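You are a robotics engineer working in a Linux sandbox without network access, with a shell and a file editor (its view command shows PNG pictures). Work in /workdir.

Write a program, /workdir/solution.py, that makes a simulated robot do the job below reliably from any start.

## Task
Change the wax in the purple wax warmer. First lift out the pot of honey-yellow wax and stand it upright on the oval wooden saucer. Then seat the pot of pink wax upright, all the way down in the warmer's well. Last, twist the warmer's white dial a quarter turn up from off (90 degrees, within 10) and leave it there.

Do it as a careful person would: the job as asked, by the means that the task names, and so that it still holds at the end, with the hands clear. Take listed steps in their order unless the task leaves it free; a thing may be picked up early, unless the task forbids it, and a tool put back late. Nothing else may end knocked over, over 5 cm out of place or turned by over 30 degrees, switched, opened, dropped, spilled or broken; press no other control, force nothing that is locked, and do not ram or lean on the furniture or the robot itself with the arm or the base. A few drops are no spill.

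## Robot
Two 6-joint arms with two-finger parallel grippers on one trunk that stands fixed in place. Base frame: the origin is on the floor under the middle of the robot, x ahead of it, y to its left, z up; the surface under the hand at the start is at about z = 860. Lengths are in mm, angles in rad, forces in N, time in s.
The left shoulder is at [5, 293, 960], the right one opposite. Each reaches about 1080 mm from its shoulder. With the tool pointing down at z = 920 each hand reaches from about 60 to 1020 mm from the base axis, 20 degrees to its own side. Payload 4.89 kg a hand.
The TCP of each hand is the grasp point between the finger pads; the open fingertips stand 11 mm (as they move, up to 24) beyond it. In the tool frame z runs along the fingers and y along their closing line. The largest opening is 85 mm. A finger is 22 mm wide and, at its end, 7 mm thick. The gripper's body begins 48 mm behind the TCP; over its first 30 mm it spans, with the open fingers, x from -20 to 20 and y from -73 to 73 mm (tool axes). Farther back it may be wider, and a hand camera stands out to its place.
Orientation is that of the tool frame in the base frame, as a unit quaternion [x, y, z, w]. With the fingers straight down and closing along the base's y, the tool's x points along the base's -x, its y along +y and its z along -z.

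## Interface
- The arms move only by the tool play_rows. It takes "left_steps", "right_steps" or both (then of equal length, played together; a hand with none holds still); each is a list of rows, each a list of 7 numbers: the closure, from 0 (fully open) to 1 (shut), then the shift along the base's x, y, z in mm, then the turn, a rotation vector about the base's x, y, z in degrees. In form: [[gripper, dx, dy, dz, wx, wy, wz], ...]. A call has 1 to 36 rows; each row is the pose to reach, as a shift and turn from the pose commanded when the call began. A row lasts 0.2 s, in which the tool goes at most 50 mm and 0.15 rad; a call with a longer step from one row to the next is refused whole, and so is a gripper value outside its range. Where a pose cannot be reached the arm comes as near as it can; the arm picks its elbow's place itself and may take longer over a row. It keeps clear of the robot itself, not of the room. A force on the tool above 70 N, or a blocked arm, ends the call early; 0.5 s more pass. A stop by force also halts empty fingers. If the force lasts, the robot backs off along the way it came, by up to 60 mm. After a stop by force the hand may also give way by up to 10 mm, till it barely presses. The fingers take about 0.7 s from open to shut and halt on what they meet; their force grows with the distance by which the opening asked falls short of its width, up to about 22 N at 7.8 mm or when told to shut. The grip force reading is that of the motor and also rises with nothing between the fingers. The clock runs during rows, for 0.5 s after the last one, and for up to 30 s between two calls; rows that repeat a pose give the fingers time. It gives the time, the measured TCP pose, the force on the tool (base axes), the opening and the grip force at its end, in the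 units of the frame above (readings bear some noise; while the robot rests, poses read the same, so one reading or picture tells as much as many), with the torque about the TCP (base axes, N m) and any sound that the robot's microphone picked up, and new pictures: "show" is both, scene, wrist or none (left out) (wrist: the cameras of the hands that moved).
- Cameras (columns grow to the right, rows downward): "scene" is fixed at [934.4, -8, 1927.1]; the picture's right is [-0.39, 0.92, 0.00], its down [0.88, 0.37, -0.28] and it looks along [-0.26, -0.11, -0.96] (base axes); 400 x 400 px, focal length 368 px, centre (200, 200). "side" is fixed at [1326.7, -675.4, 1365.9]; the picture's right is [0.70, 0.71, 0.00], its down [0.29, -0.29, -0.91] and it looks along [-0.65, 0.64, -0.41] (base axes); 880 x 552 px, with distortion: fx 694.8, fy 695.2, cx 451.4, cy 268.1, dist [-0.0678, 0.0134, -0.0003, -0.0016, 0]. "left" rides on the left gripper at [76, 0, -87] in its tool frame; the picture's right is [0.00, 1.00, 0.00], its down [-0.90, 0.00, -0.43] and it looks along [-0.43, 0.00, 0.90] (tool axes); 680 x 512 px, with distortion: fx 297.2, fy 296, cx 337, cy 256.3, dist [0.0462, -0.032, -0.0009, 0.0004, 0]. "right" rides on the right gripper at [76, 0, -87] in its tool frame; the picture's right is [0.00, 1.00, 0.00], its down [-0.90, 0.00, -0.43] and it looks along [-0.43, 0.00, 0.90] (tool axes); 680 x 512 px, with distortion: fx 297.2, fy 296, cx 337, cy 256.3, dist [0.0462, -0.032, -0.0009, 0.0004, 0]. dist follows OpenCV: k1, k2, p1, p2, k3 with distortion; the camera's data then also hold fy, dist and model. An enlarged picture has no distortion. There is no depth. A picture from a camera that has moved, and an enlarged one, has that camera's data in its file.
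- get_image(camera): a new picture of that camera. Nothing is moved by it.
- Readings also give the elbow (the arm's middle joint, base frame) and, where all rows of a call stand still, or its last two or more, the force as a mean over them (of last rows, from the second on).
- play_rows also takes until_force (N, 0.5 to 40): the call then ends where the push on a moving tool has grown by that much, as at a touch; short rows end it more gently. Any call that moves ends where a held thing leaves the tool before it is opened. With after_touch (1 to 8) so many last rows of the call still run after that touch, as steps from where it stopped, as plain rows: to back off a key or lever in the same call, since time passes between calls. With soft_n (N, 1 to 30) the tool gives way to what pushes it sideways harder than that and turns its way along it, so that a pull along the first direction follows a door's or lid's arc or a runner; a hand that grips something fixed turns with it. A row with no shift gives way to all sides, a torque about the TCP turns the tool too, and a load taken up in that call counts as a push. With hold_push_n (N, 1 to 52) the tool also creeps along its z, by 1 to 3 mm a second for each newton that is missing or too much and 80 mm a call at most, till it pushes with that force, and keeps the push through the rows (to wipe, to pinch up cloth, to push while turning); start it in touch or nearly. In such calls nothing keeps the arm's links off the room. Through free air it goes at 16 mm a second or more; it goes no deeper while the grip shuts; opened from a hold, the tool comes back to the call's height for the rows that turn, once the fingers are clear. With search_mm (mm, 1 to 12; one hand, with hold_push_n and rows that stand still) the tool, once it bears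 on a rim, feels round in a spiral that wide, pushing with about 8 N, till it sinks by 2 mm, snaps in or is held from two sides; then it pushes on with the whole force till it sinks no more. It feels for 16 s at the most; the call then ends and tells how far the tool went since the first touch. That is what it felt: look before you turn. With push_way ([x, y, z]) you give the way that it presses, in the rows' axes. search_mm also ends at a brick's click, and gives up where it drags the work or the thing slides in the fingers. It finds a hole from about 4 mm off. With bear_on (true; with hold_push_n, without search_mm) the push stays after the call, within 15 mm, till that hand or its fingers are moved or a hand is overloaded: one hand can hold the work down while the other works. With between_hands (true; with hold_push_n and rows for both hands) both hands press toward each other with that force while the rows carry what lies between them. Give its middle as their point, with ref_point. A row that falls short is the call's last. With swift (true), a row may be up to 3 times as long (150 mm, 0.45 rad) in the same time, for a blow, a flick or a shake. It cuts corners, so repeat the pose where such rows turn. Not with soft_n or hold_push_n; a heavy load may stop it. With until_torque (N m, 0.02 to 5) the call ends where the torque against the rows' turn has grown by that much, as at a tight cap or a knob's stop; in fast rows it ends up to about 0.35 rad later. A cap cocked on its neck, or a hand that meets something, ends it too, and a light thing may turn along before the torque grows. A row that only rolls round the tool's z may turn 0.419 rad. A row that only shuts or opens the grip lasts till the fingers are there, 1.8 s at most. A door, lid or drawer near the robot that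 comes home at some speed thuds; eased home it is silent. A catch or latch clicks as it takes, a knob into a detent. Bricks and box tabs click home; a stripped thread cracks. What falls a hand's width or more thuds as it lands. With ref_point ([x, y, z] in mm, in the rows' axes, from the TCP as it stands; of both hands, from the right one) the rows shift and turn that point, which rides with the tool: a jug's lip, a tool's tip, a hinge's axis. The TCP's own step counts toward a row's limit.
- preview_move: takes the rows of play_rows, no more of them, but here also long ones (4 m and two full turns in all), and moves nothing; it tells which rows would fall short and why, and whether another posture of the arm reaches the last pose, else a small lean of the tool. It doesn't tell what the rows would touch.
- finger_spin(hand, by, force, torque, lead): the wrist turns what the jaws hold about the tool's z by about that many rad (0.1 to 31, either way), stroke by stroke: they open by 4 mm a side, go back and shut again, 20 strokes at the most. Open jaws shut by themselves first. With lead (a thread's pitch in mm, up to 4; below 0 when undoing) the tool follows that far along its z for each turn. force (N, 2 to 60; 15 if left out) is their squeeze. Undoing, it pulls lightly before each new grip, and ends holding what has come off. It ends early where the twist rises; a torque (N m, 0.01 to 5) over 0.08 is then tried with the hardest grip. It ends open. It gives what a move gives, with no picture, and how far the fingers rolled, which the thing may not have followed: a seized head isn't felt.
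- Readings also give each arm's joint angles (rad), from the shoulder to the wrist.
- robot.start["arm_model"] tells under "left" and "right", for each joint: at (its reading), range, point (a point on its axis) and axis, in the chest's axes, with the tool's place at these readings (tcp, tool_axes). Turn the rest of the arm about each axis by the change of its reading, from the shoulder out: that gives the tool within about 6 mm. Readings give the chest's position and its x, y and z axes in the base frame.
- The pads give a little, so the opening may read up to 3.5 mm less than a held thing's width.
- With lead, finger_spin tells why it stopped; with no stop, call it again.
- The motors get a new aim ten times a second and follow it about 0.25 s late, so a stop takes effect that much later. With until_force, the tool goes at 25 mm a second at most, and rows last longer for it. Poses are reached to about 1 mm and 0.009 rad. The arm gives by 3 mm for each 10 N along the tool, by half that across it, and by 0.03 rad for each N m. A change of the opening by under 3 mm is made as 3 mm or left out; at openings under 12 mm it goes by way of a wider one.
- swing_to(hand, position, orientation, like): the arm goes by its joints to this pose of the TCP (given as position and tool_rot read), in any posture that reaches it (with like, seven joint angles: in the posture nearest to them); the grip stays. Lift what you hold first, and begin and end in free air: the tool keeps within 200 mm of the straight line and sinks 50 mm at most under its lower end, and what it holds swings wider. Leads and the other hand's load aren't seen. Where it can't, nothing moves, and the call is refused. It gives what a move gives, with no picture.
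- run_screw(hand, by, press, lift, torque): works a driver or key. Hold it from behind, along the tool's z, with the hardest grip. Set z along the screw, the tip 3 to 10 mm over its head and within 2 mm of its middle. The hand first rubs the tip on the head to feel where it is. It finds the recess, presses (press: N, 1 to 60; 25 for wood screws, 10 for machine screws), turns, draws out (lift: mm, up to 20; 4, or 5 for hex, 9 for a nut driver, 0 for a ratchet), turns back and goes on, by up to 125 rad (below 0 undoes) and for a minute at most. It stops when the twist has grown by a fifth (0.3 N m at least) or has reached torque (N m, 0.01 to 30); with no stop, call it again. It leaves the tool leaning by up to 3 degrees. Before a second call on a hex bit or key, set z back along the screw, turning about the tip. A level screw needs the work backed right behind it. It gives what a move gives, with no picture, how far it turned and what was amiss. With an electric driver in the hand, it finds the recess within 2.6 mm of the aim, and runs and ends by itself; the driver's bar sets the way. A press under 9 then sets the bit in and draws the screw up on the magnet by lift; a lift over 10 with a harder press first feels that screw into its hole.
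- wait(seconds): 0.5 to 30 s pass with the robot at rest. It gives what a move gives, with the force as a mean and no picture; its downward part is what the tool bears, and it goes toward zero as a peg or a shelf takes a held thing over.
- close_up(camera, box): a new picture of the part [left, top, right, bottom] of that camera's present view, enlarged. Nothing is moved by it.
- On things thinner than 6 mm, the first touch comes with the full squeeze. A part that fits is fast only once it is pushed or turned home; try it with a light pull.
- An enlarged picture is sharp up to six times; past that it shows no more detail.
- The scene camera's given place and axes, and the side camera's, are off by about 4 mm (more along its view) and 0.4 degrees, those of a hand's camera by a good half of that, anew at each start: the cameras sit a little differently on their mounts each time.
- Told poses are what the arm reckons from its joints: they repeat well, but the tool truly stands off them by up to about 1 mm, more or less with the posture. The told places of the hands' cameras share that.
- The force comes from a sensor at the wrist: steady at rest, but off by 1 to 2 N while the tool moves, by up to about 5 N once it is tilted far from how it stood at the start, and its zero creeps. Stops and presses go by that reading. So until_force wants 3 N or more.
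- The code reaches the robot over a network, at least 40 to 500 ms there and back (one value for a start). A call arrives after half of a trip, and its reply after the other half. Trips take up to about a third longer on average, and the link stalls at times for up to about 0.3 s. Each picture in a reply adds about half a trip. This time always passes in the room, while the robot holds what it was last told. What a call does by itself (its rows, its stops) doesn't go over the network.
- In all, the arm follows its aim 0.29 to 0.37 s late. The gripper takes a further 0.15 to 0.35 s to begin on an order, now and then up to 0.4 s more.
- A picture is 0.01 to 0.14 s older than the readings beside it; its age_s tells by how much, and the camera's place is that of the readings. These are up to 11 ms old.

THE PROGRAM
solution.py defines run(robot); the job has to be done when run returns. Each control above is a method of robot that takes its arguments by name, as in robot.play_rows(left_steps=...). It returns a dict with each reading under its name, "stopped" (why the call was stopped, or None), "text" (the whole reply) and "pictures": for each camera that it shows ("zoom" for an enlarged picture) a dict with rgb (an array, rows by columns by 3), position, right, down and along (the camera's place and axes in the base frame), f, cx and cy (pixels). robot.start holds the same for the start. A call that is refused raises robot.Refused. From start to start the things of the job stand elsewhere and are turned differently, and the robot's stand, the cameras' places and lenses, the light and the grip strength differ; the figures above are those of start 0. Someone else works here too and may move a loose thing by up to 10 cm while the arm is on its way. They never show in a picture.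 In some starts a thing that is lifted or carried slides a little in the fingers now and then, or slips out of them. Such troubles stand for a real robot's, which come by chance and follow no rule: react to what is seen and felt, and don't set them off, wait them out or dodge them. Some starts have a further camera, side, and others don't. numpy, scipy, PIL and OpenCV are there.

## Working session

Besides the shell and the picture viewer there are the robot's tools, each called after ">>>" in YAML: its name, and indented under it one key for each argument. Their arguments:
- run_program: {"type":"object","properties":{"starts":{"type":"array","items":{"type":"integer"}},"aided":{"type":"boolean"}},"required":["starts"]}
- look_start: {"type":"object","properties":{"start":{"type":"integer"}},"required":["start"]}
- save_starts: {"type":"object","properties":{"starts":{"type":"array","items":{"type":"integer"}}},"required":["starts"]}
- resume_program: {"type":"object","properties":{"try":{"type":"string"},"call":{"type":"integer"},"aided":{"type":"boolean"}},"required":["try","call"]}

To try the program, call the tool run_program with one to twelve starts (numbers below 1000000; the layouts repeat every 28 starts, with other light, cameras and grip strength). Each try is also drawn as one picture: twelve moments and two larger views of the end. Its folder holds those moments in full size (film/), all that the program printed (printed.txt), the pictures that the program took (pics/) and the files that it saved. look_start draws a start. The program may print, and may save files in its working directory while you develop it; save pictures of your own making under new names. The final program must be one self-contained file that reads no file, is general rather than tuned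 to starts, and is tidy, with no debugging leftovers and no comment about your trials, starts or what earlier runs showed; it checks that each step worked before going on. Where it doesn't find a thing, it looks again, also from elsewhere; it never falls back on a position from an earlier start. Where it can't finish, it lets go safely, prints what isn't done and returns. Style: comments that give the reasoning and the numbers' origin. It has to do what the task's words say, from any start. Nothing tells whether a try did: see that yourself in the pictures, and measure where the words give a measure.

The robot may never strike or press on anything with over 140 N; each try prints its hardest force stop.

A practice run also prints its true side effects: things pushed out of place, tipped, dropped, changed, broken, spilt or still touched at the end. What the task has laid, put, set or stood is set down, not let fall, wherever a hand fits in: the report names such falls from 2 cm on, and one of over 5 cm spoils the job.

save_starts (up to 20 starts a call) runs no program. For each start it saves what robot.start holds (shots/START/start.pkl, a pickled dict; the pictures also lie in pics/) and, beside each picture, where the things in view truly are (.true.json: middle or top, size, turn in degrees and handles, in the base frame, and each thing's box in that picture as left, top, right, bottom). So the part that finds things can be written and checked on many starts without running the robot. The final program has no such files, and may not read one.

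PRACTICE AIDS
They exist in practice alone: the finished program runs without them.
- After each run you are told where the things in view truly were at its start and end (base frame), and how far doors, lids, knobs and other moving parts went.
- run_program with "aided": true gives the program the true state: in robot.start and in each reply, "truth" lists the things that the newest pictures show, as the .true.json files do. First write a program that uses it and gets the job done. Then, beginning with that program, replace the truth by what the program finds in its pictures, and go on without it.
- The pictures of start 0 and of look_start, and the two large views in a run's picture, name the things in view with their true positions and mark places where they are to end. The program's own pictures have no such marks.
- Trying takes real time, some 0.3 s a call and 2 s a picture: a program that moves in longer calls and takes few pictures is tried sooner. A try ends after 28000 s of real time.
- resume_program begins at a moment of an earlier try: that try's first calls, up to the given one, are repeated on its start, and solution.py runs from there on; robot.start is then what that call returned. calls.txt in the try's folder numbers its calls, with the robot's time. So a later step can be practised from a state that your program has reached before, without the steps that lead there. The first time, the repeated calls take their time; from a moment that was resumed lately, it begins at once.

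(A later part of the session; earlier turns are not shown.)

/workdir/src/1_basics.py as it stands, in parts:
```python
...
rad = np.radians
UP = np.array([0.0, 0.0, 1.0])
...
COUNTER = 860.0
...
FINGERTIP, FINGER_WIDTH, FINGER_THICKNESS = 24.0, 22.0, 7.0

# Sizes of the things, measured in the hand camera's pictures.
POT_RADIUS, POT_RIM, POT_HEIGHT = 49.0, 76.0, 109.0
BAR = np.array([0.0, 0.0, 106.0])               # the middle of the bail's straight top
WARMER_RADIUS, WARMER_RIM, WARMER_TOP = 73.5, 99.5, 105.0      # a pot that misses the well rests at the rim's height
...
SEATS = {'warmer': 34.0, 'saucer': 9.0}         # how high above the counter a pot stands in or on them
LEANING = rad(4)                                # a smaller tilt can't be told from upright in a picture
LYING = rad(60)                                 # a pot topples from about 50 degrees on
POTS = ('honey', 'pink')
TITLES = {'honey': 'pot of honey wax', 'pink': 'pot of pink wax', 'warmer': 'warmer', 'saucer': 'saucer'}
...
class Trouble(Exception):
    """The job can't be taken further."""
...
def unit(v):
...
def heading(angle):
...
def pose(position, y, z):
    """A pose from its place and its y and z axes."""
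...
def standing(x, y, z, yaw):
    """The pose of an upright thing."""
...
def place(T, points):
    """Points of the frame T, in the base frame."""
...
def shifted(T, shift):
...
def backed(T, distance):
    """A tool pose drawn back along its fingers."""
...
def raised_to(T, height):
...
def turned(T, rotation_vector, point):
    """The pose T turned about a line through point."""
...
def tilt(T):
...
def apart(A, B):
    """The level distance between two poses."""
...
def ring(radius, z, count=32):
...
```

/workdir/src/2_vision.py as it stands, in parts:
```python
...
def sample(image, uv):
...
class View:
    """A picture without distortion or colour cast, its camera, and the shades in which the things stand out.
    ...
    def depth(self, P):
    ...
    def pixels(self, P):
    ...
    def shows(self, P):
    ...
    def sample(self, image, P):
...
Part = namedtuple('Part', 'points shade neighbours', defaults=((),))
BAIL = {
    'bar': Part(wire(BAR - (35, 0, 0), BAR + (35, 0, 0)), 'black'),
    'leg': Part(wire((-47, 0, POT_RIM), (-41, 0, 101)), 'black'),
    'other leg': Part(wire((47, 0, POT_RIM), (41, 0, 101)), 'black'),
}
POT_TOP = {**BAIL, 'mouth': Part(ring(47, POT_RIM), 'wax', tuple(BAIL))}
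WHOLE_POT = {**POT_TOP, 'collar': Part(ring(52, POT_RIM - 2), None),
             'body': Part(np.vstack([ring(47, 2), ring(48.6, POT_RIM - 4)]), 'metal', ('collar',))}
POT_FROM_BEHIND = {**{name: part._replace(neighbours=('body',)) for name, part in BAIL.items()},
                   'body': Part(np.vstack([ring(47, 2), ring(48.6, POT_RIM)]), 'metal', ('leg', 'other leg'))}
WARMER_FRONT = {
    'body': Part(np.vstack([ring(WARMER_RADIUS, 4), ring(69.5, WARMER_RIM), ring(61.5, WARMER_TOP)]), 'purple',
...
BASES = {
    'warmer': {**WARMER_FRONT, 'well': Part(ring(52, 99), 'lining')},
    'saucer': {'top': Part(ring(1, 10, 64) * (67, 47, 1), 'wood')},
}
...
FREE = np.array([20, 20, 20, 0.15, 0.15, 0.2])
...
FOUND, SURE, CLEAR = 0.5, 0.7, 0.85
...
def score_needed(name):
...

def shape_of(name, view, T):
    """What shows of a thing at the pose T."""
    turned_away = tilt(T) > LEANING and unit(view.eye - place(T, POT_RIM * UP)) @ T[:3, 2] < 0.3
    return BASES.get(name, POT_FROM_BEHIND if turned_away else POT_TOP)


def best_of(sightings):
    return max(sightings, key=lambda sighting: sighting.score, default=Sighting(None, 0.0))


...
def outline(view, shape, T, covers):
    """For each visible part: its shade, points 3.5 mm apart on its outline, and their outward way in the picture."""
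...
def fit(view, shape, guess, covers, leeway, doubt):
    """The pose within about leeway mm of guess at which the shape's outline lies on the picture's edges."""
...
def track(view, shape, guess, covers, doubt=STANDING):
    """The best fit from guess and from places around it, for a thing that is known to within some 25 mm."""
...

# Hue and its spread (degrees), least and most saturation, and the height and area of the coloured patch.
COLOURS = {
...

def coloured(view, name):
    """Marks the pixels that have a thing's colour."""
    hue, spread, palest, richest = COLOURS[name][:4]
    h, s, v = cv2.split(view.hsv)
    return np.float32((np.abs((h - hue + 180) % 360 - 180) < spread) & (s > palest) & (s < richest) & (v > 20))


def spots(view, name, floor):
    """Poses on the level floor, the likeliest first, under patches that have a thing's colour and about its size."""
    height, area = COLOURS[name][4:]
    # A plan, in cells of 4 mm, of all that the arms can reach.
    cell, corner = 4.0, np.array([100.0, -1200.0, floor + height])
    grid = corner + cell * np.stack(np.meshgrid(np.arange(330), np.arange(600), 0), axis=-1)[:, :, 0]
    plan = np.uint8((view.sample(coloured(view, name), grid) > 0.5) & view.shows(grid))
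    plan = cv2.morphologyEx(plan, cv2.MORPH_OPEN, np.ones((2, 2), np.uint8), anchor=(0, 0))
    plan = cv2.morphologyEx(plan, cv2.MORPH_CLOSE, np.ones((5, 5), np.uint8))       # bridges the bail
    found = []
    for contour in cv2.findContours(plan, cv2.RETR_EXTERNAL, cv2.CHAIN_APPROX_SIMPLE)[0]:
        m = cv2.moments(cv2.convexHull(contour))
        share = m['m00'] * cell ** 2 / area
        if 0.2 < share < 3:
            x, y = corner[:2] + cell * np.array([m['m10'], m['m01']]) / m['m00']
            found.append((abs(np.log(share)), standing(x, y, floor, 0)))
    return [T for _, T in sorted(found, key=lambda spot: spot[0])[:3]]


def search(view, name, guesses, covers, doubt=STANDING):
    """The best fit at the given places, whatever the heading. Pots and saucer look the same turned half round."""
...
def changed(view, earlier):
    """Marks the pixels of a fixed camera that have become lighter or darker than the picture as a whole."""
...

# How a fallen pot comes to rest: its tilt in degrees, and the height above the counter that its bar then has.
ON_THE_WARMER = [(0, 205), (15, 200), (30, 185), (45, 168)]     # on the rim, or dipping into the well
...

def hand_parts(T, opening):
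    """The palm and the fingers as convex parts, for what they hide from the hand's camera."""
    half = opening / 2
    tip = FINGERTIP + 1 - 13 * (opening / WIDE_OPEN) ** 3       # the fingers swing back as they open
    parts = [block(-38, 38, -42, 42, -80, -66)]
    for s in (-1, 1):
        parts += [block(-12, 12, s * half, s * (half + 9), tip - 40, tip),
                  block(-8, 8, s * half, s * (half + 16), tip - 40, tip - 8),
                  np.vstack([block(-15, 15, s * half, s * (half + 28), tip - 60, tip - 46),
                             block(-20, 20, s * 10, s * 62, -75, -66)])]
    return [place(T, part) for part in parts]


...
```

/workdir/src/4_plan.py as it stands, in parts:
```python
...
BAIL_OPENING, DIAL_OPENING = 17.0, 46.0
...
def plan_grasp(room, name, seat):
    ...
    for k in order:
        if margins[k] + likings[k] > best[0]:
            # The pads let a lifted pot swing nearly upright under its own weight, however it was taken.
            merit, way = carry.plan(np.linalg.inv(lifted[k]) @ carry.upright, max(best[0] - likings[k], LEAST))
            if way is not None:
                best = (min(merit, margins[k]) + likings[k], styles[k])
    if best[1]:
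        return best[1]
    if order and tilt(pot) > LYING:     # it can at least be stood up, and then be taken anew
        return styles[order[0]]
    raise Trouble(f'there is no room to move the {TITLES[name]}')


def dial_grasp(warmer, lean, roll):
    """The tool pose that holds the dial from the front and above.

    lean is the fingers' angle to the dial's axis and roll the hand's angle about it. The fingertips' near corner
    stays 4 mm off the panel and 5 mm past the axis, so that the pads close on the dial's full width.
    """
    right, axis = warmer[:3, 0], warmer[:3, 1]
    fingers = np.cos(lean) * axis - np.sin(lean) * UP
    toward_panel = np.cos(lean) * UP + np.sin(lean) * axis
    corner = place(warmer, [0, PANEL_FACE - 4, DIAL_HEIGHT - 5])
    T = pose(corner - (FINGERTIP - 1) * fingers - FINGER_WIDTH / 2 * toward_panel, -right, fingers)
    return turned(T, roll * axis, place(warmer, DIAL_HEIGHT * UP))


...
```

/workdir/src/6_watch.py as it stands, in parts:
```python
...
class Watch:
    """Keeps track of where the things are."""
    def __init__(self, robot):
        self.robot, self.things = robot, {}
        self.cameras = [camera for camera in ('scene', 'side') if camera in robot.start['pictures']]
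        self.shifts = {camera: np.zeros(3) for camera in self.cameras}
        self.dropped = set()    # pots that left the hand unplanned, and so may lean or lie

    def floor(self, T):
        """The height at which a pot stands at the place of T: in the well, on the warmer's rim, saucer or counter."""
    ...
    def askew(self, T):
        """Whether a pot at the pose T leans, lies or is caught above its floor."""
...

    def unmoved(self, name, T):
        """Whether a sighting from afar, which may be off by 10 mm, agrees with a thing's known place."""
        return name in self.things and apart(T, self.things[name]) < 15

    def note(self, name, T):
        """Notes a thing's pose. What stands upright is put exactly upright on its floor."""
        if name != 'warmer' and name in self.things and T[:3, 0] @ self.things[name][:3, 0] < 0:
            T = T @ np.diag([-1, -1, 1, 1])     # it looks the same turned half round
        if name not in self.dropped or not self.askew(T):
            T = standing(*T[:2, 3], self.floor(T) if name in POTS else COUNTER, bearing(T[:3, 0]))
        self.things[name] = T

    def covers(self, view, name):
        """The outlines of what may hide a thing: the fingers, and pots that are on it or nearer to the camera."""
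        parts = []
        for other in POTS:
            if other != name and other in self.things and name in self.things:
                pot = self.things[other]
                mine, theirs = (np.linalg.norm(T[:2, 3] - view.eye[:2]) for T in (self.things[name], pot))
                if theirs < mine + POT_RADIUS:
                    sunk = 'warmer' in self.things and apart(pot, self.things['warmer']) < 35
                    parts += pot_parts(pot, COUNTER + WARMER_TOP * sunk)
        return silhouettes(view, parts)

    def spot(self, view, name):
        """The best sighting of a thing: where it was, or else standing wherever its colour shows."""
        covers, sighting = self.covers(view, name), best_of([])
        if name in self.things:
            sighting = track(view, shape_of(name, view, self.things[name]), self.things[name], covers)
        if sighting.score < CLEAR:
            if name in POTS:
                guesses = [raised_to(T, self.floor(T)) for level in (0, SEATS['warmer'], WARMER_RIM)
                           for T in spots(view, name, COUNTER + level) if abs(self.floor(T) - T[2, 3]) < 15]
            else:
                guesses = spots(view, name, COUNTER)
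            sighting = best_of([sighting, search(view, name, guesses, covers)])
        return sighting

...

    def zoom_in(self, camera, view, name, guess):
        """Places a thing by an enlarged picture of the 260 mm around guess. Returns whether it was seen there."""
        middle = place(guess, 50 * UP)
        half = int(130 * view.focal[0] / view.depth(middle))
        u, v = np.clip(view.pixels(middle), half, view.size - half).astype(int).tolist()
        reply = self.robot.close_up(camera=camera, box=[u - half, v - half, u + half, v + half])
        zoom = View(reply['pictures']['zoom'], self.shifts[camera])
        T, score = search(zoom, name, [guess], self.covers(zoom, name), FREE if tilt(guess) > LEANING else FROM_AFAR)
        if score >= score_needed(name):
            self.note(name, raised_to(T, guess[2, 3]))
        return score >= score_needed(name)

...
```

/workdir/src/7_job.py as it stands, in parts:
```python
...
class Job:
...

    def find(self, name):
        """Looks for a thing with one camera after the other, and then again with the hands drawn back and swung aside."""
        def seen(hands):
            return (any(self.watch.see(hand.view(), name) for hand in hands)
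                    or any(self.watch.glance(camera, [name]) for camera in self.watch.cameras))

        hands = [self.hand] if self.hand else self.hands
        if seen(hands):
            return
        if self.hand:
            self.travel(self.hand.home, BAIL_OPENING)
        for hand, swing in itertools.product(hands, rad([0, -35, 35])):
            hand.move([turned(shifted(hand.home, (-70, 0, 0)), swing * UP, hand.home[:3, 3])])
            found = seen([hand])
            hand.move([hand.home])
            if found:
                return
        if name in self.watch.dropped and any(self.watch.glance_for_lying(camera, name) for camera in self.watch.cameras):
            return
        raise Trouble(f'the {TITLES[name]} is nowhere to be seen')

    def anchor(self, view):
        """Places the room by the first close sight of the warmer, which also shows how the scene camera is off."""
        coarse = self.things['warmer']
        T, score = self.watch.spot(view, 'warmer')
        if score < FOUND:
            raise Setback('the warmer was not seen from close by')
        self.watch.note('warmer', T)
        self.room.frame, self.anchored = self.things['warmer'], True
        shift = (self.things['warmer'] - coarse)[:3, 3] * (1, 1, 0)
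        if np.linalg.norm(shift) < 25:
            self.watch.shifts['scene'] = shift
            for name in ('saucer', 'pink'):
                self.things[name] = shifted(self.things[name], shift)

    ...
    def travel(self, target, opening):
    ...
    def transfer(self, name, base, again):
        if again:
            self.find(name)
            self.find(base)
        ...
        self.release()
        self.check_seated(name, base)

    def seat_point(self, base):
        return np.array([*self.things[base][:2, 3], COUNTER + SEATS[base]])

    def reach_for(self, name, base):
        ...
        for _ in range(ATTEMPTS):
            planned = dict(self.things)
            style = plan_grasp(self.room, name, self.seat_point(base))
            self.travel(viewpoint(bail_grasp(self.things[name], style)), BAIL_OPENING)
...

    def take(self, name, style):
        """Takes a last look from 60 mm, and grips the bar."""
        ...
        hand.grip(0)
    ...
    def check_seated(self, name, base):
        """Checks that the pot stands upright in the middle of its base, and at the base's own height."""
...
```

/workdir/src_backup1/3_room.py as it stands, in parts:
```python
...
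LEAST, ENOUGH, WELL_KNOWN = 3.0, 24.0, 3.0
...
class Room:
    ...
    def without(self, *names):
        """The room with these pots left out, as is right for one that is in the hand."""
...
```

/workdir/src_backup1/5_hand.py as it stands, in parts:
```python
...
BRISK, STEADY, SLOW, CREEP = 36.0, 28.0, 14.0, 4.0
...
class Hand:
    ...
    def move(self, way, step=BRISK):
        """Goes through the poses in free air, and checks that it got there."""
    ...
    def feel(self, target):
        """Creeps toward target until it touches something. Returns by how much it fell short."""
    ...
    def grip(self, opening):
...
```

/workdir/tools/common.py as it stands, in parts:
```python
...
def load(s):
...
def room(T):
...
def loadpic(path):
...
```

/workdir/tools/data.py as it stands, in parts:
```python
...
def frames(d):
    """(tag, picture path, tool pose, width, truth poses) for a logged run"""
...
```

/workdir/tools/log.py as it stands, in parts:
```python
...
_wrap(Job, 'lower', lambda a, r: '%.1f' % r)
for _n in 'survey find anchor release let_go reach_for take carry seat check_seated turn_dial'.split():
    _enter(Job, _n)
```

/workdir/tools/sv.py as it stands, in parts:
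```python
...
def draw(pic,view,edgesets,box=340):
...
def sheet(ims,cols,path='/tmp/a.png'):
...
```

```bash
cd /workdir; awk '/DROP/{f=1} f' runs/012_start74/log.txt | awk '/^REACH_FOR/{f=1} f' | head -34 | cut -c1-140; echo ======; awk '/DROP/{f=1} f' runs/012_start72/log.txt | awk '/^REACH_FOR/{f=1} f' | head -30 | cut -c1-140; echo =====; awk '/REACH_FOR pink/{f=1} f' runs/012_start73/log.txt | grep -v "search\|spot" | cut -c1-170 | head -50
```

```text
REACH_FOR pink warmer
  plan_grasp [44. 31.] (1, 27) (2.1s)
  plan_travel n16 m93 (0.0s)
   t124.6 n11 [ 753.4 -341.5 1087.6] err 0.6 0.002 w16.8 F[-0.2, -0.5, 0.0] 
  view #16
  search    pink n1 s0.34 [ 810.5 -279.3  860. ] y4 t0.0 (0.1s)
  spot pink s0.38 [ 807.9 -274.7  864.5] y18 t13.1 (0.4s)
  search    pink n2 s0.52 [ 841.5 -258.7  841.5] y135 t10.5 (0.2s)
  fallen_pot    pink s0.54 [ 851.1 -251.8  956.4] y-59 t55.2 (2.1s)
  see pink False [ 803.7 -278.5  864.5] y19 t13.1 (2.7s)
FIND pink
  view #17
  search    pink n1 s0.33 [ 810.6 -279.6  860. ] y94 t0.0 (0.1s)
  spot pink s0.39 [ 808.  -274.7  864.5] y18 t13.1 (0.4s)
  search    pink n2 s0.51 [ 823.9 -261.6  853.4] y16 t16.6 (0.2s)
  fallen_pot    pink s0.50 [ 913.8 -174.9  948.9] y-141 t43.1 (2.0s)
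  see pink False [ 803.7 -278.5  864.5] y19 t13.1 (2.7s)
  search    pink n0 s0.00 None (0.0s)
  spot pink s0.32 [ 791.7 -276.4  864.5] y17 t13.1 (0.2s)
  search    pink n1 s0.32 [ 145.2 1059.6  859.9] y129 t0.0 (0.1s)
  spot pink s0.32 [ 145.2 1059.6  859.9] y129 t0.0 (0.3s)
  plan_travel n16 m93 (0.0s)
   t135.4 n11 [ 522.9 -467.  1236.2] err 0.2 0.007 w16.8 F[-0.2, 0.3, -0.1] 
   t137.2 n4 [ 454.2 -466.8 1236.2] err 1.1 0.006 w16.8 F[-0.4, 0.2, 0.1] 
  view #18
  search    pink n0 s0.00 None (0.0s)
  spot pink s0.00 [ 803.7 -278.5  864.5] y19 t13.1 (0.1s)
  search    pink n2 s0.00 [ 803.7 -278.5  864.5] y19 t13.1 (0.0s)
  fallen_pot    pink s0.00 [951.1  27.1 953. ] y51 t45.0 (0.8s)
  see pink False [ 803.7 -278.5  864.5] y19 t13.1 (1.0s)
  search    pink n0 s0.00 None (0.0s)
  spot pink s0.29 [ 791.7 -276.3  864.5] y16 t13.1 (0.2s)
  search    pink n1 s0.35 [ 150.9 1052.8  859.8] y129 t0.0 (0.1s)
  spot pink s0.35 [ 150.9 1052.8  859.8] y129 t0.0 (0.3s)
======
REACH_FOR honey saucer
  plan_grasp [35. 43.] (-1, 27) (0.3s)
  plan_travel n16 m59 (0.0s)
   t60.8 n13 [ 756.4 -322.4 1055.3] err 0.6 0.009 w16.8 F[-0.1, 0.1, -3.6] 
  view #7
  search    honey n1 s0.28 [ 811.1 -225.9  860. ] y171 t0.0 (0.2s)
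  spot honey s0.28 [ 811.1 -225.9  860. ] y171 t0.0 (0.4s)
  search    honey n2 s0.32 [ 850.  -246.9  847.2] y-27 t30.8 (0.3s)
  fallen_pot    honey s0.37 [ 912.2 -125.1  957.6] y-145 t14.4 (2.2s)
  see honey False [ 805.4 -241.3  860. ] y132 t0.0 (2.9s)
FIND honey
  view #8
  search    honey n1 s0.25 [ 809.8 -227.3  860. ] y166 t0.0 (0.1s)
  spot honey s0.25 [ 809.8 -227.3  860. ] y166 t0.0 (0.4s)
  search    honey n2 s0.32 [ 847.4 -242.9  846.4] y114 t23.2 (0.3s)
  fallen_pot    honey s0.27 [ 894.5 -116.1  955.5] y123 t12.1 (2.1s)
  see honey False [ 805.4 -241.3  860. ] y132 t0.0 (2.8s)
  search    honey n0 s0.00 None (0.0s)
  spot honey s0.44 [ 827.2 -222.4  860. ] y150 t0.0 (0.2s)
  search    honey n1 s0.34 [ 827.3 -222.9  858.1] y150 t0.0 (0.1s)
  zoom_in honey False [ 805.4 -241.3  860. ] y132 t0.0 (0.1s)
  search    honey n1 s0.29 [ 841.6 -252.1  860. ] y140 t0.0 (0.1s)
  spot honey s0.29 [ 841.6 -252.1  860. ] y140 t0.0 (0.4s)
  plan_travel n16 m58 (0.0s)
   t72.1 n13 [ 617.7 -456.1 1151.5] err 0.5 0.005 w16.8 F[0.1, 0.3, 0.3] 
   t73.7 n4 [ 547.5 -455.9 1152.3] err 0.4 0.007 w16.8 F[0.0, 0.1, 0.6] 
  view #9
  search    honey n1 s0.37 [ 788.2 -231.6  860. ] y-11 t0.0 (0.1s)
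  spot honey s0.37 [ 788.2 -231.6  860. ] y-11 t0.0 (0.4s)
  search    honey n2 s0.56 [ 813.4 -245.3  856.7] y-127 t6.9 (0.3s)
=====
REACH_FOR pink warmer
  plan_grasp [38. 67.] (-1, 27) (0.3s)
  plan_travel n12 m30 (0.0s)
   t65.4 n8 [ 753.  -424.7 1059.4] err 0.6 0.006 w16.8 F[-0.5, 0.4, -2.0] 
  view #8
  see pink True [ 762.4 -332.2  860. ] y153 t0.0 (0.0s)
TAKE pink
   t68.7 n5 [ 744.8 -374.7 1002.2] err 0.5 0.004 w16.8 F[-0.3, 0.1, -1.8] 
  view #9
  see pink True [ 762.4 -331.8  860. ] y153 t0.0 (0.1s)
   t70.9 n4 [ 748.9 -363.3  992.8] err 0.4 0.004 w16.8 F[-0.1, 0.0, -2.1] 
   t74.6 n14 [ 763.1 -330.8  964.6] err 0.4 0.008 w16.8 F[-0.1, 0.1, -1.6] 
   t76.3 n2 [ 763.2 -330.9  964.4] err 0.2 0.000 w5.5 F[0.7, -0.3, -1.8] 
CARRY warmer
   t78.9 n8 [ 866.1 -283.7  997.5] err 1.0 0.004 w5.5 F[-0.5, 0.0, -5.3] 
  view #10
  see_held True [ 865.6 -284.1  891.8] y144 t0.0 depth 24.6 (0.1s)
   t81.6 n12 [ 926.8 -251.3 1093. ] err 125.9 0.235 w0.0 F[-0.6, 0.4, -2.3] stopped in row 7 (right hand): the held thing left the tool; the commanded pose is now the mea
 !! carry Setback('the pot of pink wax slipped out of the fingers')
LET_GO
RELEASE
   t83.5 n2 [ 926.7 -251.7 1092.8] err 0.5 0.003 w16.8 F[-0.7, 0.3, -2.3] 
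   t86.8 n12 [ 886.6 -337.1 1187.8] err 0.5 0.000 w16.8 F[-0.5, 0.0, -2.9] 
FIND pink
  view #11
  fallen_pot    pink s0.40 [ 903.1 -244.9  959.6] y-162 t41.6 (2.0s)
  see pink False [ 926.3 -251.6  860. ] y136 t0.0 (2.4s)
  plan_travel n20 m60 (0.0s)
   t94.9 n14 [ 497.8 -489.4 1244.3] err 0.9 0.004 w16.8 F[0.3, 0.3, 0.0] 
   t96.6 n4 [ 427.2 -490.6 1243.3] err 0.8 0.007 w16.8 F[0.5, 0.3, -0.3] 
  view #12
  fallen_pot    pink s0.00 [ 922.7 -184.3  959. ] y-0 t0.0 (1.0s)
  see pink False [ 926.3 -251.6  860. ] y136 t0.0 (1.1s)
   t101.3 n4 [ 497.5 -489.2 1244. ] err 0.8 0.006 w16.8 F[0.0, 0.4, -0.1] 
   t103.8 n8 [ 439.2 -449.9 1243.2] err 0.9 0.003 w16.8 F[0.2, 0.3, -0.4] 
  view #13
  fallen_pot    pink s0.00 None (0.8s)
  see pink False [ 926.3 -251.6  860. ] y136 t0.0 (1.4s)
   t109.7 n8 [ 498.  -490.1 1244.1] err 0.8 0.005 w16.8 F[-0.3, 0.3, -0.2] 
   t112.2 n8 [ 439.4 -529.9 1243.6] err 0.6 0.007 w16.8 F[0.0, 0.1, -0.4] 
  view #14
  fallen_pot    pink s0.00 None (0.8s)
  see pink False [ 926.3 -251.6  860. ] y136 t0.0 (1.3s)
   t118.0 n8 [ 498.  -490.2 1244. ] err 0.8 0.008 w16.8 F[-0.3, -0.1, 0.0] 
  fallen_pot    pink s0.79 [ 795.5 -206.6  904.3] y135 t90.0 (2.9s)
  zoom_in pink True [ 795.5 -207.6  904.3] y136 t89.6 (0.1s)
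FIND warmer
  view #15
  see warmer False [1032.7 -184.3  860. ] y-45 t0.0 (0.1s)
REACH_FOR pink warmer
```

```bash
cd /workdir; python - <<'P'
import cv2,glob,numpy as np,json
ims=[]
def wrist(d,tag):
    log=open(d+'/log.txt').read(); part=log[log.index('DROP'):]; n=int(part[part.index(tag):].split('view #')[1].split()[0])
    return cv2.imread([p for p in sorted(glob.glob(d+'/pics/*_right.png')) if '/000_' not in p][n])
ims=[wrist('runs/012_start74','REACH_FOR'),wrist('runs/012_start72','REACH_FOR')]
for d in ('runs/012_start73','runs/012_start81'):
    ims.append(cv2.resize(cv2.imread(sorted(glob.glob(d+'/pics/*_s[ci]*.png'))[-1]),(680,512)))
cv2.imwrite('/tmp/a.png',np.vstack([np.hstack(ims[:2]),np.hstack(ims[2:])]))
P
```

```text
(no output)
```

View /tmp/a.png

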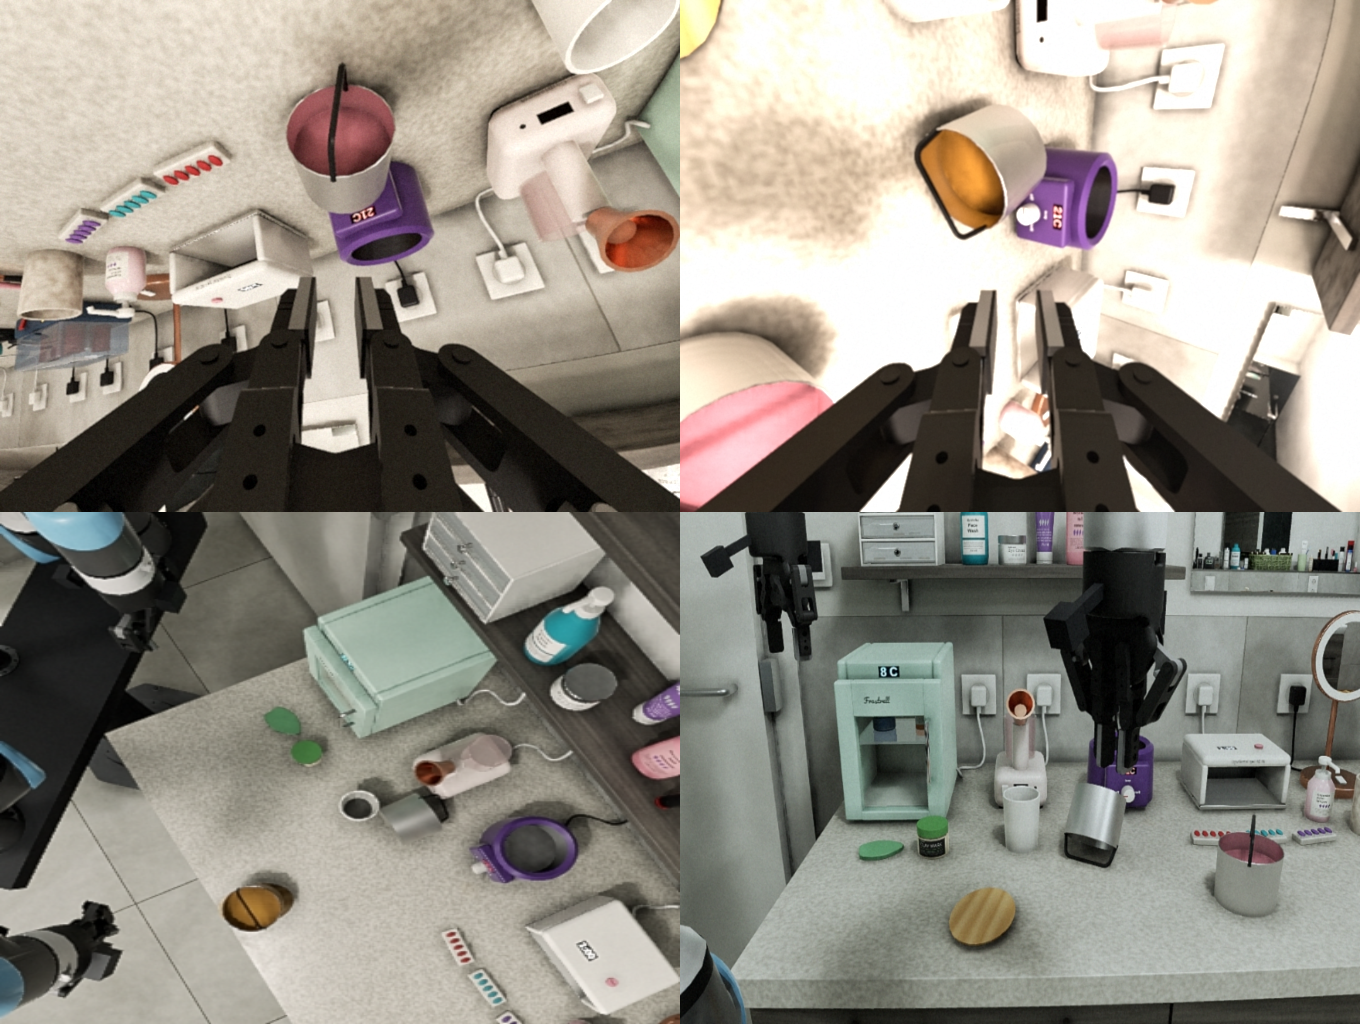

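```bash
cd /workdir; for s in 72 74; do awk '/DROP/{f=1} f' runs/012_start$s/log.txt | awk '/^FIND (warmer|saucer)/{exit} 1' | tail -7 | cut -c1-130; echo; done; python - <<'P'
import cv2,glob,numpy as np,json
ims=[]
for d in ('runs/012_start81','runs/012_start82','runs/011_start71','runs/010_start78'):
    sc=cv2.imread(sorted(glob.glob(d+'/pics/*_scene.png'))[-1]); ims.append(cv2.resize(sc,(500,500),interpolation=cv2.INTER_CUBIC))
row2=[]
for d in ('runs/012_start81','runs/012_start82','runs/011_start71','runs/010_start78'):
    log=open(d+'/log.txt').read(); n=int(log[log.index('DROP'):].split('view #')[1].split()[0])
    row2.append(cv2.resize(cv2.imread([p for p in sorted(glob.glob(d+'/pics/*_right.png')) if '/000_' not in p][n]),(500,376)))
cv2.imwrite('/tmp/a.png',np.vstack([np.hstack(ims),np.hstack(row2)]))
P
```

```text
   t53.4 n8 [ 560.3 -496.3 1151.6] err 0.4 0.006 w16.8 F[0.1, 0.4, 0.3] 
  view #5
  search    honey n1 s0.63 [ 804.9 -242.8  860. ] y154 t0.0 (0.1s)
  spot honey s0.63 [ 804.9 -242.8  860. ] y154 t0.0 (0.2s)
  search    honey n2 s0.76 [ 805.4 -241.3  859.8] y-48 t1.1 (0.1s)
  see honey True [ 805.4 -241.3  860. ] y132 t0.0 (0.3s)
   t56.4 n8 [ 616.8 -456.2 1152.4] err 0.8 0.003 w16.8 F[0.0, 0.1, 0.4] 

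   t114.6 n8 [ 465.9 -506.3 1236.9] err 1.1 0.004 w16.8 F[-0.1, 0.5, -0.1] 
  view #14
  search    pink n1 s0.46 [ 806.  -301.6  860. ] y25 t0.0 (0.2s)
  spot pink s0.46 [ 806.  -301.6  860. ] y25 t0.0 (0.5s)
  search    pink n2 s0.77 [ 803.7 -278.5  864.5] y-161 t13.1 (0.3s)
  see pink True [ 803.7 -278.5  864.5] y19 t13.1 (0.8s)
   t118.5 n8 [ 522.8 -467.2 1236.1] err 0.4 0.005 w16.8 F[-0.5, 0.3, 0.1] 
```

View /tmp/a.png

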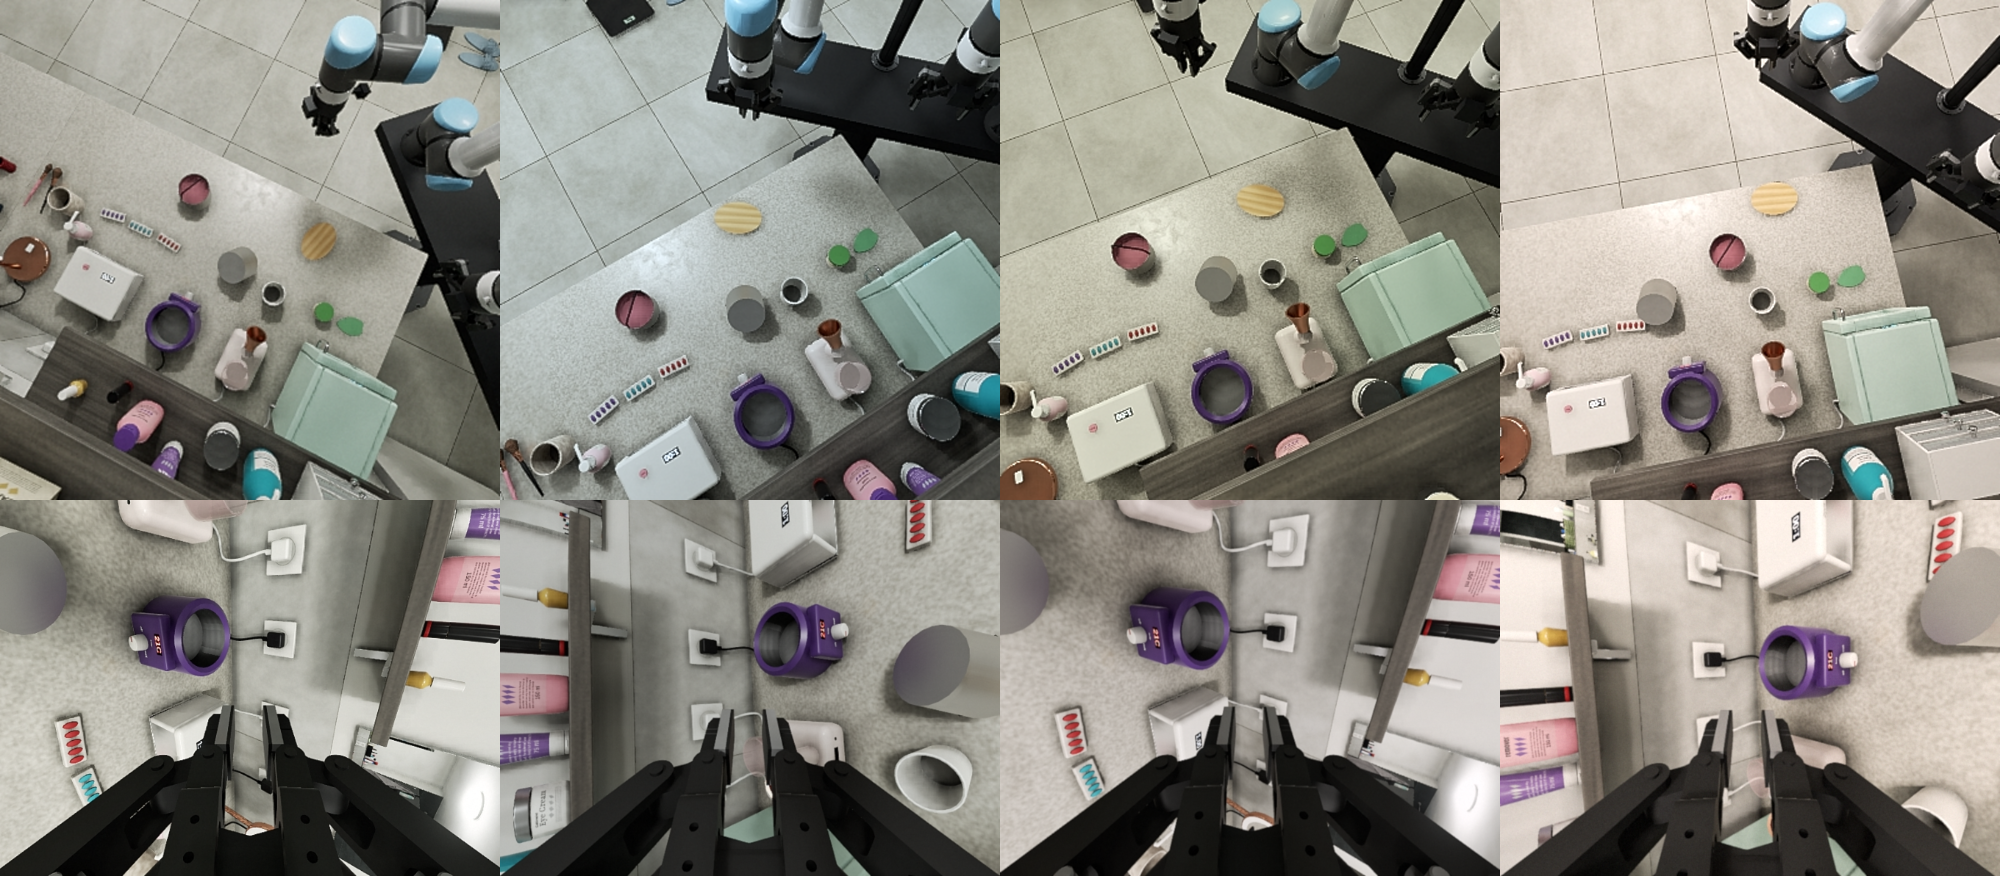

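```bash
cd /workdir; python - <<'P'
def sub(path, old, new):
    s=open(path).read()
    assert s.count(old)==1, (path, s.count(old), old[:60])
    open(path,'w').write(s.replace(old,new))
def cut(path, a, z, new):
    s=open(path).read(); i=s.index(a); k=s.index(z,i); open(path,'w').write(s[:i]+new+s[k:])
v='src/2_vision.py'
sub(v,'''WARMER_FRONT = {''','''POT_FROM_BELOW = {**POT_FROM_BEHIND, 'foot': Part(ring(47, 1), 'metal')}
WARMER_FRONT = {''')
cut(v,"def shape_of(","def best_of(",'''def shape_of(name, view, T):
    """What shows of a thing at the pose T."""
    facing = unit(view.eye - place(T, POT_RIM * UP)) @ T[:3, 2]
    if name in BASES or facing > 0.3 or tilt(T) < LEANING:
        return BASES.get(name, POT_TOP)
    return POT_FROM_BEHIND if facing > -0.5 else POT_FROM_BELOW


''')
cut(v,"def spots(","    # A plan, in cells",'''def spots(view, marked, floor, height, area):
    """Poses on the level floor, the likeliest first, under marked patches that lie at height and have about area."""
''')
sub(v,"view.sample(coloured(view, name), grid) > 0.5","view.sample(marked, grid) > 0.5")
cut(v,"# How a fallen pot comes to rest","def hand_parts(",'''# Where the bar of a pot that fell at the warmer can be: the middle (in the warmer's frame) and radius of an area,
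# and the pot's tilts in degrees there, each with the height that the bar then has.
RESTS = [((0, 0, 200), 110, [(0, 205), (15, 200), (30, 185), (45, 168)]),   # on the rim, or dipping into the well
         ((-60, -220, 50), 300, [(88, 51)])]                                # on its side on the free counter


def bail_matches(view, likely, middle, radius, leans):
    """The hundred poses of a pot at which its bail best covers thin dark lines, and its mouth the likely pixels."""
    scale = view.focal[0] / max(view.depth(middle), 100)
    thin = cv2.morphologyEx(view.shades['black'], cv2.MORPH_TOPHAT, np.ones((2 * int(6 * scale) + 3,) * 2, np.uint8))
    thin = np.sqrt(cv2.GaussianBlur(np.minimum(thin, 1.5), (0, 0), 2 * scale))
    bail = np.array([share * part.points[:8].mean(0) + (1 - share) * part.points[8:].mean(0)
                     for part in BAIL.values() for share in (0.1, 0.5, 0.9)])
    inside = np.vstack([ring(30, POT_RIM - 8, 4), ring(20, POT_RIM - 20, 3)])
    steps = np.arange(-radius, radius + 1, 5.0)
    grid = np.array([[(middle[0] + x, middle[1] + y, 0)] for x in steps for y in steps if np.hypot(x, y) <= radius])
    matches = []
    for (lean, height), direction, yaw in itertools.product(leans, rad(range(0, 360, 20)), rad(range(0, 180, 20))):
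        if lean or not direction:
            bar = (COUNTER + height) * UP
            T = turned(standing(*(bar - BAR), direction + yaw), rad(lean) * heading(direction), bar)
            match = (view.sample(thin, grid + place(T, bail)).mean(1)
                     * view.sample(likely, grid + place(T, inside)).mean(1) ** 2)
            matches.append((match.max(), shifted(T, grid[match.argmax(), 0])))
    return [T for _, T in sorted(matches, key=lambda match: -match[0])[:100]]


def fallen_pot(view, name, likely, warmer, covers):
    """The best sighting of a pot that doesn't stand on a floor. likely marks the pixels that may belong to it."""
    for cover in covers:
        cv2.fillConvexPoly(likely, np.int32(cover), 0)
    guesses = [T for middle, *rest in RESTS for T in bail_matches(view, likely, place(warmer, middle), *rest)]
    # Upside down, a pot hides its bail. It then rests on rim and bar, with its body's middle 59 mm up.
    for T, direction in itertools.product(spots(view, likely, COUNTER, 59, 12000), rad(range(0, 360, 20))):
        T = standing(*T[:2, 3], COUNTER + 59 - POT_RIM / 2, direction)
        guesses.append(turned(T, UPTURNED * T[:3, 0], place(T, POT_RIM / 2 * UP)))
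    return best_of(fit(view, shape_of(name, view, T), T, covers, 14 if tilt(T) > 2 else 8, FREE)
                   for T in guesses if view.shows(place(T, WHOLE_POT['body'].points)).mean() > 0.9)


''')
b='src/1_basics.py'
cut(b,"LYING = rad(60)","POTS = (",'''LYING, UPTURNED = rad(88), rad(146)             # a pot's tilt on its side, and upside down on its rim and bar
''')
w='src/6_watch.py'
cut(w,"    def unmoved(","    def note(",'''    def unmoved(self, name, T):
        """Whether a sighting from afar, which may be off by 10 mm, agrees with what is known of a thing."""
        return name in self.things and apart(T, self.things[name]) < 15 and abs(tilt(T) - tilt(self.things[name])) < 0.3

''')
sub(w,"if theirs < mine + POT_RADIUS:","if theirs < mine + POT_RADIUS or name in self.dropped:")
cut(w,"    def spot(self","    def zoom_in(",'''    def spot(self, view, name, earlier=None):
        """The best sighting of a thing: where it was, or else wherever its colour shows.

        A dropped pot may hide its colour; a fixed camera then goes by what has changed since its earlier view.
        """
        covers, sighting = self.covers(view, name), best_of([])
        if name in self.things:
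            sighting = track(view, shape_of(name, view, self.things[name]), self.things[name], covers)
        if sighting.score < CLEAR:
            levels = (0, SEATS['warmer'], WARMER_RIM) if name in POTS else (0,)
            guesses = [T for level in levels for T in spots(view, coloured(view, name), COUNTER + level, *PATCHES[name])]
            if name in POTS:
                guesses = [raised_to(T, self.floor(T)) for T in guesses if abs(self.floor(T) - T[2, 3]) < 15]
            sighting = best_of([sighting, search(view, name, guesses, covers)])
        if sighting.score < CLEAR and name in self.dropped:
            likely = changed(view, earlier) if earlier else coloured(view, name)
            sighting = best_of([sighting, fallen_pot(view, name, likely, self.things['warmer'], covers)])
        return sighting

    def see(self, view, name):
        """Places a thing by a picture from the hand. Returns whether it was seen."""
        T, score = self.spot(view, name)
        if name in self.dropped:
            loose = search(view, name, [T, self.things[name]], self.covers(view, name), FREE)
            if loose.score > score - 0.03 and (self.askew(loose.pose) or score < SURE):
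                T, score = loose
        if score < score_needed(name):
            return False
        if name == 'warmer' and name in self.things:    # its front, which alone tells its heading, may be hidden
            T = shifted(self.things[name], (T - self.things[name])[:3, 3])
        if np.linalg.norm(T[:3, 3] - view.eye) < 400 or not self.unmoved(name, T):
            self.note(name, T)
        return True

    def glance(self, camera, names):
        """Looks for things with a fixed camera, and returns those that were seen.

        Such a camera is too coarse to better a known place, so it only tells of things that are new or have been moved.
        """
        view, seen = View(self.robot.get_image(camera=camera)['pictures'][camera], self.shifts[camera]), []
        for name in names:
            T, score = self.spot(view, name, self.first_views[camera])
            if score >= FOUND and self.unmoved(name, T) or score >= 0.8 * FOUND and self.zoom_in(camera, view, name, T):
                seen.append(name)
        return seen

''')
sub(w,'''        self.shifts = {''','''        self.first_views = {camera: View(robot.start['pictures'][camera]) for camera in self.cameras}
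        self.shifts = {''')
cut(v,"# Hue and its spread","def coloured(",'''# Each thing's hue with its spread (degrees) and its least and most saturation; and the height and area of the patch
# that has this colour from above.
COLOURS = {'honey': (33, 9, 0.55, 1.0), 'pink': (346, 12, 0.24, 0.65), 'warmer': (265, 18, 0.2, 1.0),
           'saucer': (39, 10, 0.16, 0.55)}
PATCHES = {'honey': (POT_RIM, 6900), 'pink': (POT_RIM, 6900), 'warmer': (80, 20000), 'saucer': (SEATS['saucer'], 9900)}


''')
sub(v,"COLOURS[name][:4]","COLOURS[name]")

p='src/4_plan.py'
sub(p,"if order and tilt(pot) > LYING:","if order and tilt(pot) > LYING - 0.3:")
sub(p,"def dial_grasp(",'''def plan_nudge(room, name):
    """Two tool poses between which the shut fingers tip an upturned pot on to its side.

    Its weight is only some 6 degrees from going over the rim. The fingertips push 18 mm under its highest point,
    from 40 mm before that point to 20 mm past it, which turns it by about three times as much.
    """
    pot = room.things[name]
    forward = -unit(pot[:3, 2] * (1, 1, 0))
    tip = pot[:3, 3] + POT_RADIUS * unit(UP - pot[2, 2] * pot[:3, 2]) - 18 * UP - 40 * forward
    options = []
    for pitch, azimuth, roll in itertools.product(rad([45, 60, 75]), rad(range(0, 360, 15)), rad(range(0, 360, 90))):
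        fingers = np.cos(pitch) * heading(azimuth) - np.sin(pitch) * UP
        start = turned(pose(tip - FINGERTIP * fingers, heading(azimuth + np.pi / 2), fingers), roll * fingers, tip)
        end = shifted(start, 60 * forward)
        margin = min(room.margin([backed(start, 80), start], 0).min() + 5, room.without(name).margin([end], 0)[0])
        options.append((min(margin, ENOUGH) + 5 * fingers @ forward, margin, start, end))
    _, margin, start, end = max(options, key=lambda option: option[0])
    if margin < LEAST:
        raise Trouble(f'there is no room to tip the {TITLES[name]} over')
    return start, end


def dial_grasp(''')

j='src/7_job.py'
cut(j,"    def find(self","    def anchor(",'''    def find(self, name):
        """Looks for a thing with one camera after the other, and then again with the hands drawn back and swung aside."""
        def glanced():
            return any(self.watch.glance(camera, [name]) for camera in self.watch.cameras)

        hands = [self.hand] if self.hand else self.hands
        if any(self.watch.see(hand.view(), name) for hand in hands) or glanced():
            return
        if self.hand:
            self.travel(self.hand.home, BAIL_OPENING)
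        for hand, swing in itertools.product(hands, rad([0, -35, 35])):
            hand.move([turned(shifted(hand.home, (-70, 0, 0)), swing * UP, hand.home[:3, 3])])
            found = glanced() or self.watch.see(hand.view(), name)
            hand.move([hand.home])
            if found:
                return
        raise Trouble(f'the {TITLES[name]} is nowhere to be seen')

''')
sub(j,'''            planned = dict(self.things)
''','''            if tilt(self.things[name]) > UPTURNED - 0.4:
                self.tip_over(name)
                continue
            planned = dict(self.things)
''')
sub(j,'''    def take(self, name, style):''','''    def tip_over(self, name):
        """Lays a pot that has landed upside down on its side, where its bail can be got at."""
        start, end = plan_nudge(self.room, name)
        self.travel(backed(start, 80), BAIL_OPENING)
        self.hand.grip(0)
        if self.hand.feel(start) < 4:
            self.hand.feel(end)
        self.hand.move([start, backed(start, 80)], SLOW)
        self.travel(self.hand.home, BAIL_OPENING)
        self.find(name)

    def take(self, name, style):''')
sub(j,'''        self.check_seated(name, base)

''','''        self.check_seated(name, base)
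        self.watch.dropped.discard(name)

''')
l='tools/log.py'
sub(l,"'survey find anchor","'tip_over survey find anchor")
P
cat > /tmp/t8.py <<'P'
os_=__import__('os'); os_.environ['PARTS']='1_basics 2_vision 3_room 4_plan 6_watch'
exec(open('/workdir/tools/sv.py').read())
import re
ims=[]
class R: pass
for d in sys.argv[1:]:
    log=open(d+'/log.txt').read(); fr=json.load(open(d+'/frames.json'))
    part=log[log.rindex('DROP'):]; name=part.split()[1]; n=int(part.split('view #')[1].split()[0])
    m=re.search(r'TRUTH drop %s wax pot \[(.*?)\] yaw \S+ tilt (\d+)'%('rose' if name=='pink' else 'honey'),part); c=np.array(eval(m[1]))
    ws=[p for p in sorted(glob.glob(d+'/pics/*_right.png')) if '/000_' not in p]
    r=R(); r.start={'pictures':{k:loadpic(d+'/pics/000_%s.png'%k) for k in ('scene','side') if os.path.exists(d+'/pics/000_%s.png'%k)}}
    W=Watch(r); W.things.update({k:np.array(x) for k,x in fr[n]['things'].items()}); W.dropped.add(name)
    todo=[(ws[k],fr[k]) for k in range(n,min(n+5,len(ws)))]+[(p,None) for cam in W.cameras for p in [q for q in sorted(glob.glob(d+'/pics/*_%s.png'%cam)) if q>ws[n]][:2]]
    out=[]
    for path,f in todo:
        t0=time.time()
        if f: T=np.array(f['T']); v=View(loadpic(path),T[:3,:3]@f['mount'],hand_parts(T,f['w'])); s=W.spot(v,name)
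        else: v=View(loadpic(path)); s=W.spot(v,name,W.first_views[path.split('_')[-1][:-4]])
        e=np.linalg.norm(place(s.pose,[0,0,54.5])-c)
        out.append('%s %.2f e%.0f t%.0f'%(path.split('_')[-1][:2],s.score,e,np.degrees(tilt(s.pose))))
        if not f and int(m[2])>100: ims.append(draw(None,v,[outline(v,shape_of(name,v,s.pose),s.pose,[])],200))
    print(d[5:],'tilt',m[2],' | '.join(out),'%.1fs'%(time.time()-t0),flush=True)
if ims: sheet(ims,8)
P
(python /tmp/t8.py runs/012_start81 runs/012_start82 runs/011_start71 runs/010_start78 > /tmp/o1 2>&1 &
python /tmp/t8.py runs/012_start72 runs/012_start74 runs/010_start71 > /tmp/o2 2>&1 &
python /tmp/t8.py runs/010_start74 runs/010_start75 runs/010_start77 > /tmp/o3 2>&1 & wait); cat /tmp/o1 /tmp/o2 /tmp/o3
```

```text
012_start81 tilt 146 ri 0.24 e139 t0 | ri 0.37 e298 t91 | ri 0.48 e104 t0 | ri 0.47 e264 t87 | sc 0.60 e187 t91 | sc 0.97 e8 t146 | si 0.60 e229 t92 | si 0.66 e276 t90 8.2s
012_start82 tilt 146 ri 0.30 e188 t19 | ri 0.60 e245 t85 | ri 0.56 e191 t9 | ri 0.41 e300 t92 | sc 0.79 e283 t151 | sc 0.81 e270 t144 | si 0.50 e113 t85 | si 0.54 e93 t83 8.2s
011_start71 tilt 146 ri 0.23 e192 t21 | ri 0.36 e296 t98 | ri 0.35 e140 t0 | ri 0.39 e287 t92 | sc 0.62 e301 t89 | sc 0.77 e268 t147 | si 0.57 e188 t33 | si 0.60 e188 t33 9.7s
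010_start78 tilt 146 ri 0.28 e250 t17 | ri 0.44 e398 t85 | ri 0.45 e163 t0 | ri 0.59 e413 t91 | sc 0.60 e340 t48 | sc 0.96 e6 t146 | si 0.60 e280 t84 | si 0.41 e414 t152 4.6s
012_start72 tilt 90 ri 0.26 e148 t0 | ri 0.87 e28 t91 | ri 0.89 e33 t89 | ri 0.66 e39 t90 | ri 0.94 e34 t89 | sc 0.60 e172 t93 | sc 0.90 e28 t87 | si 0.97 e27 t89 | si 0.98 e25 t89 8.8s
012_start74 tilt 88 ri 0.50 e132 t90 | ri 0.29 e408 t88 | ri 0.97 e5 t89 | ri 0.97 e4 t90 | ri 0.86 e49 t0 | sc 0.62 e275 t85 | sc 0.85 e8 t87 | si 0.52 e309 t30 | si 0.53 e332 t158 7.5s
010_start71 tilt 88 ri 0.19 e123 t0 | ri 0.39 e312 t98 | ri 0.95 e10 t89 | ri 0.93 e12 t90 | sc 0.79 e6 t89 | sc 0.89 e10 t87 | si 0.98 e17 t89 | si 0.94 e13 t89 5.4s
010_start74 tilt 88 ri 0.41 e100 t40 | ri 0.31 e403 t89 | ri 0.97 e6 t89 | ri 0.93 e3 t91 | sc 0.79 e8 t87 | sc 0.90 e6 t87 | si 0.63 e6 t88 | si 0.87 e3 t90 7.1s
010_start75 tilt 88 ri 0.15 e127 t0 | ri 0.34 e403 t86 | ri 0.43 e214 t6 | ri 0.44 e219 t15 | sc 0.65 e164 t92 | sc 0.80 e16 t91 | si 0.96 e3 t89 | si 0.90 e3 t89 8.1s
010_start77 tilt 88 ri 0.36 e189 t0 | ri 0.95 e10 t86 | ri 0.46 e187 t88 | ri 0.50 e180 t0 | sc 0.95 e8 t89 | sc 0.95 e8 t89 | si 0.64 e24 t96 | si 0.65 e150 t88 8.8s
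```

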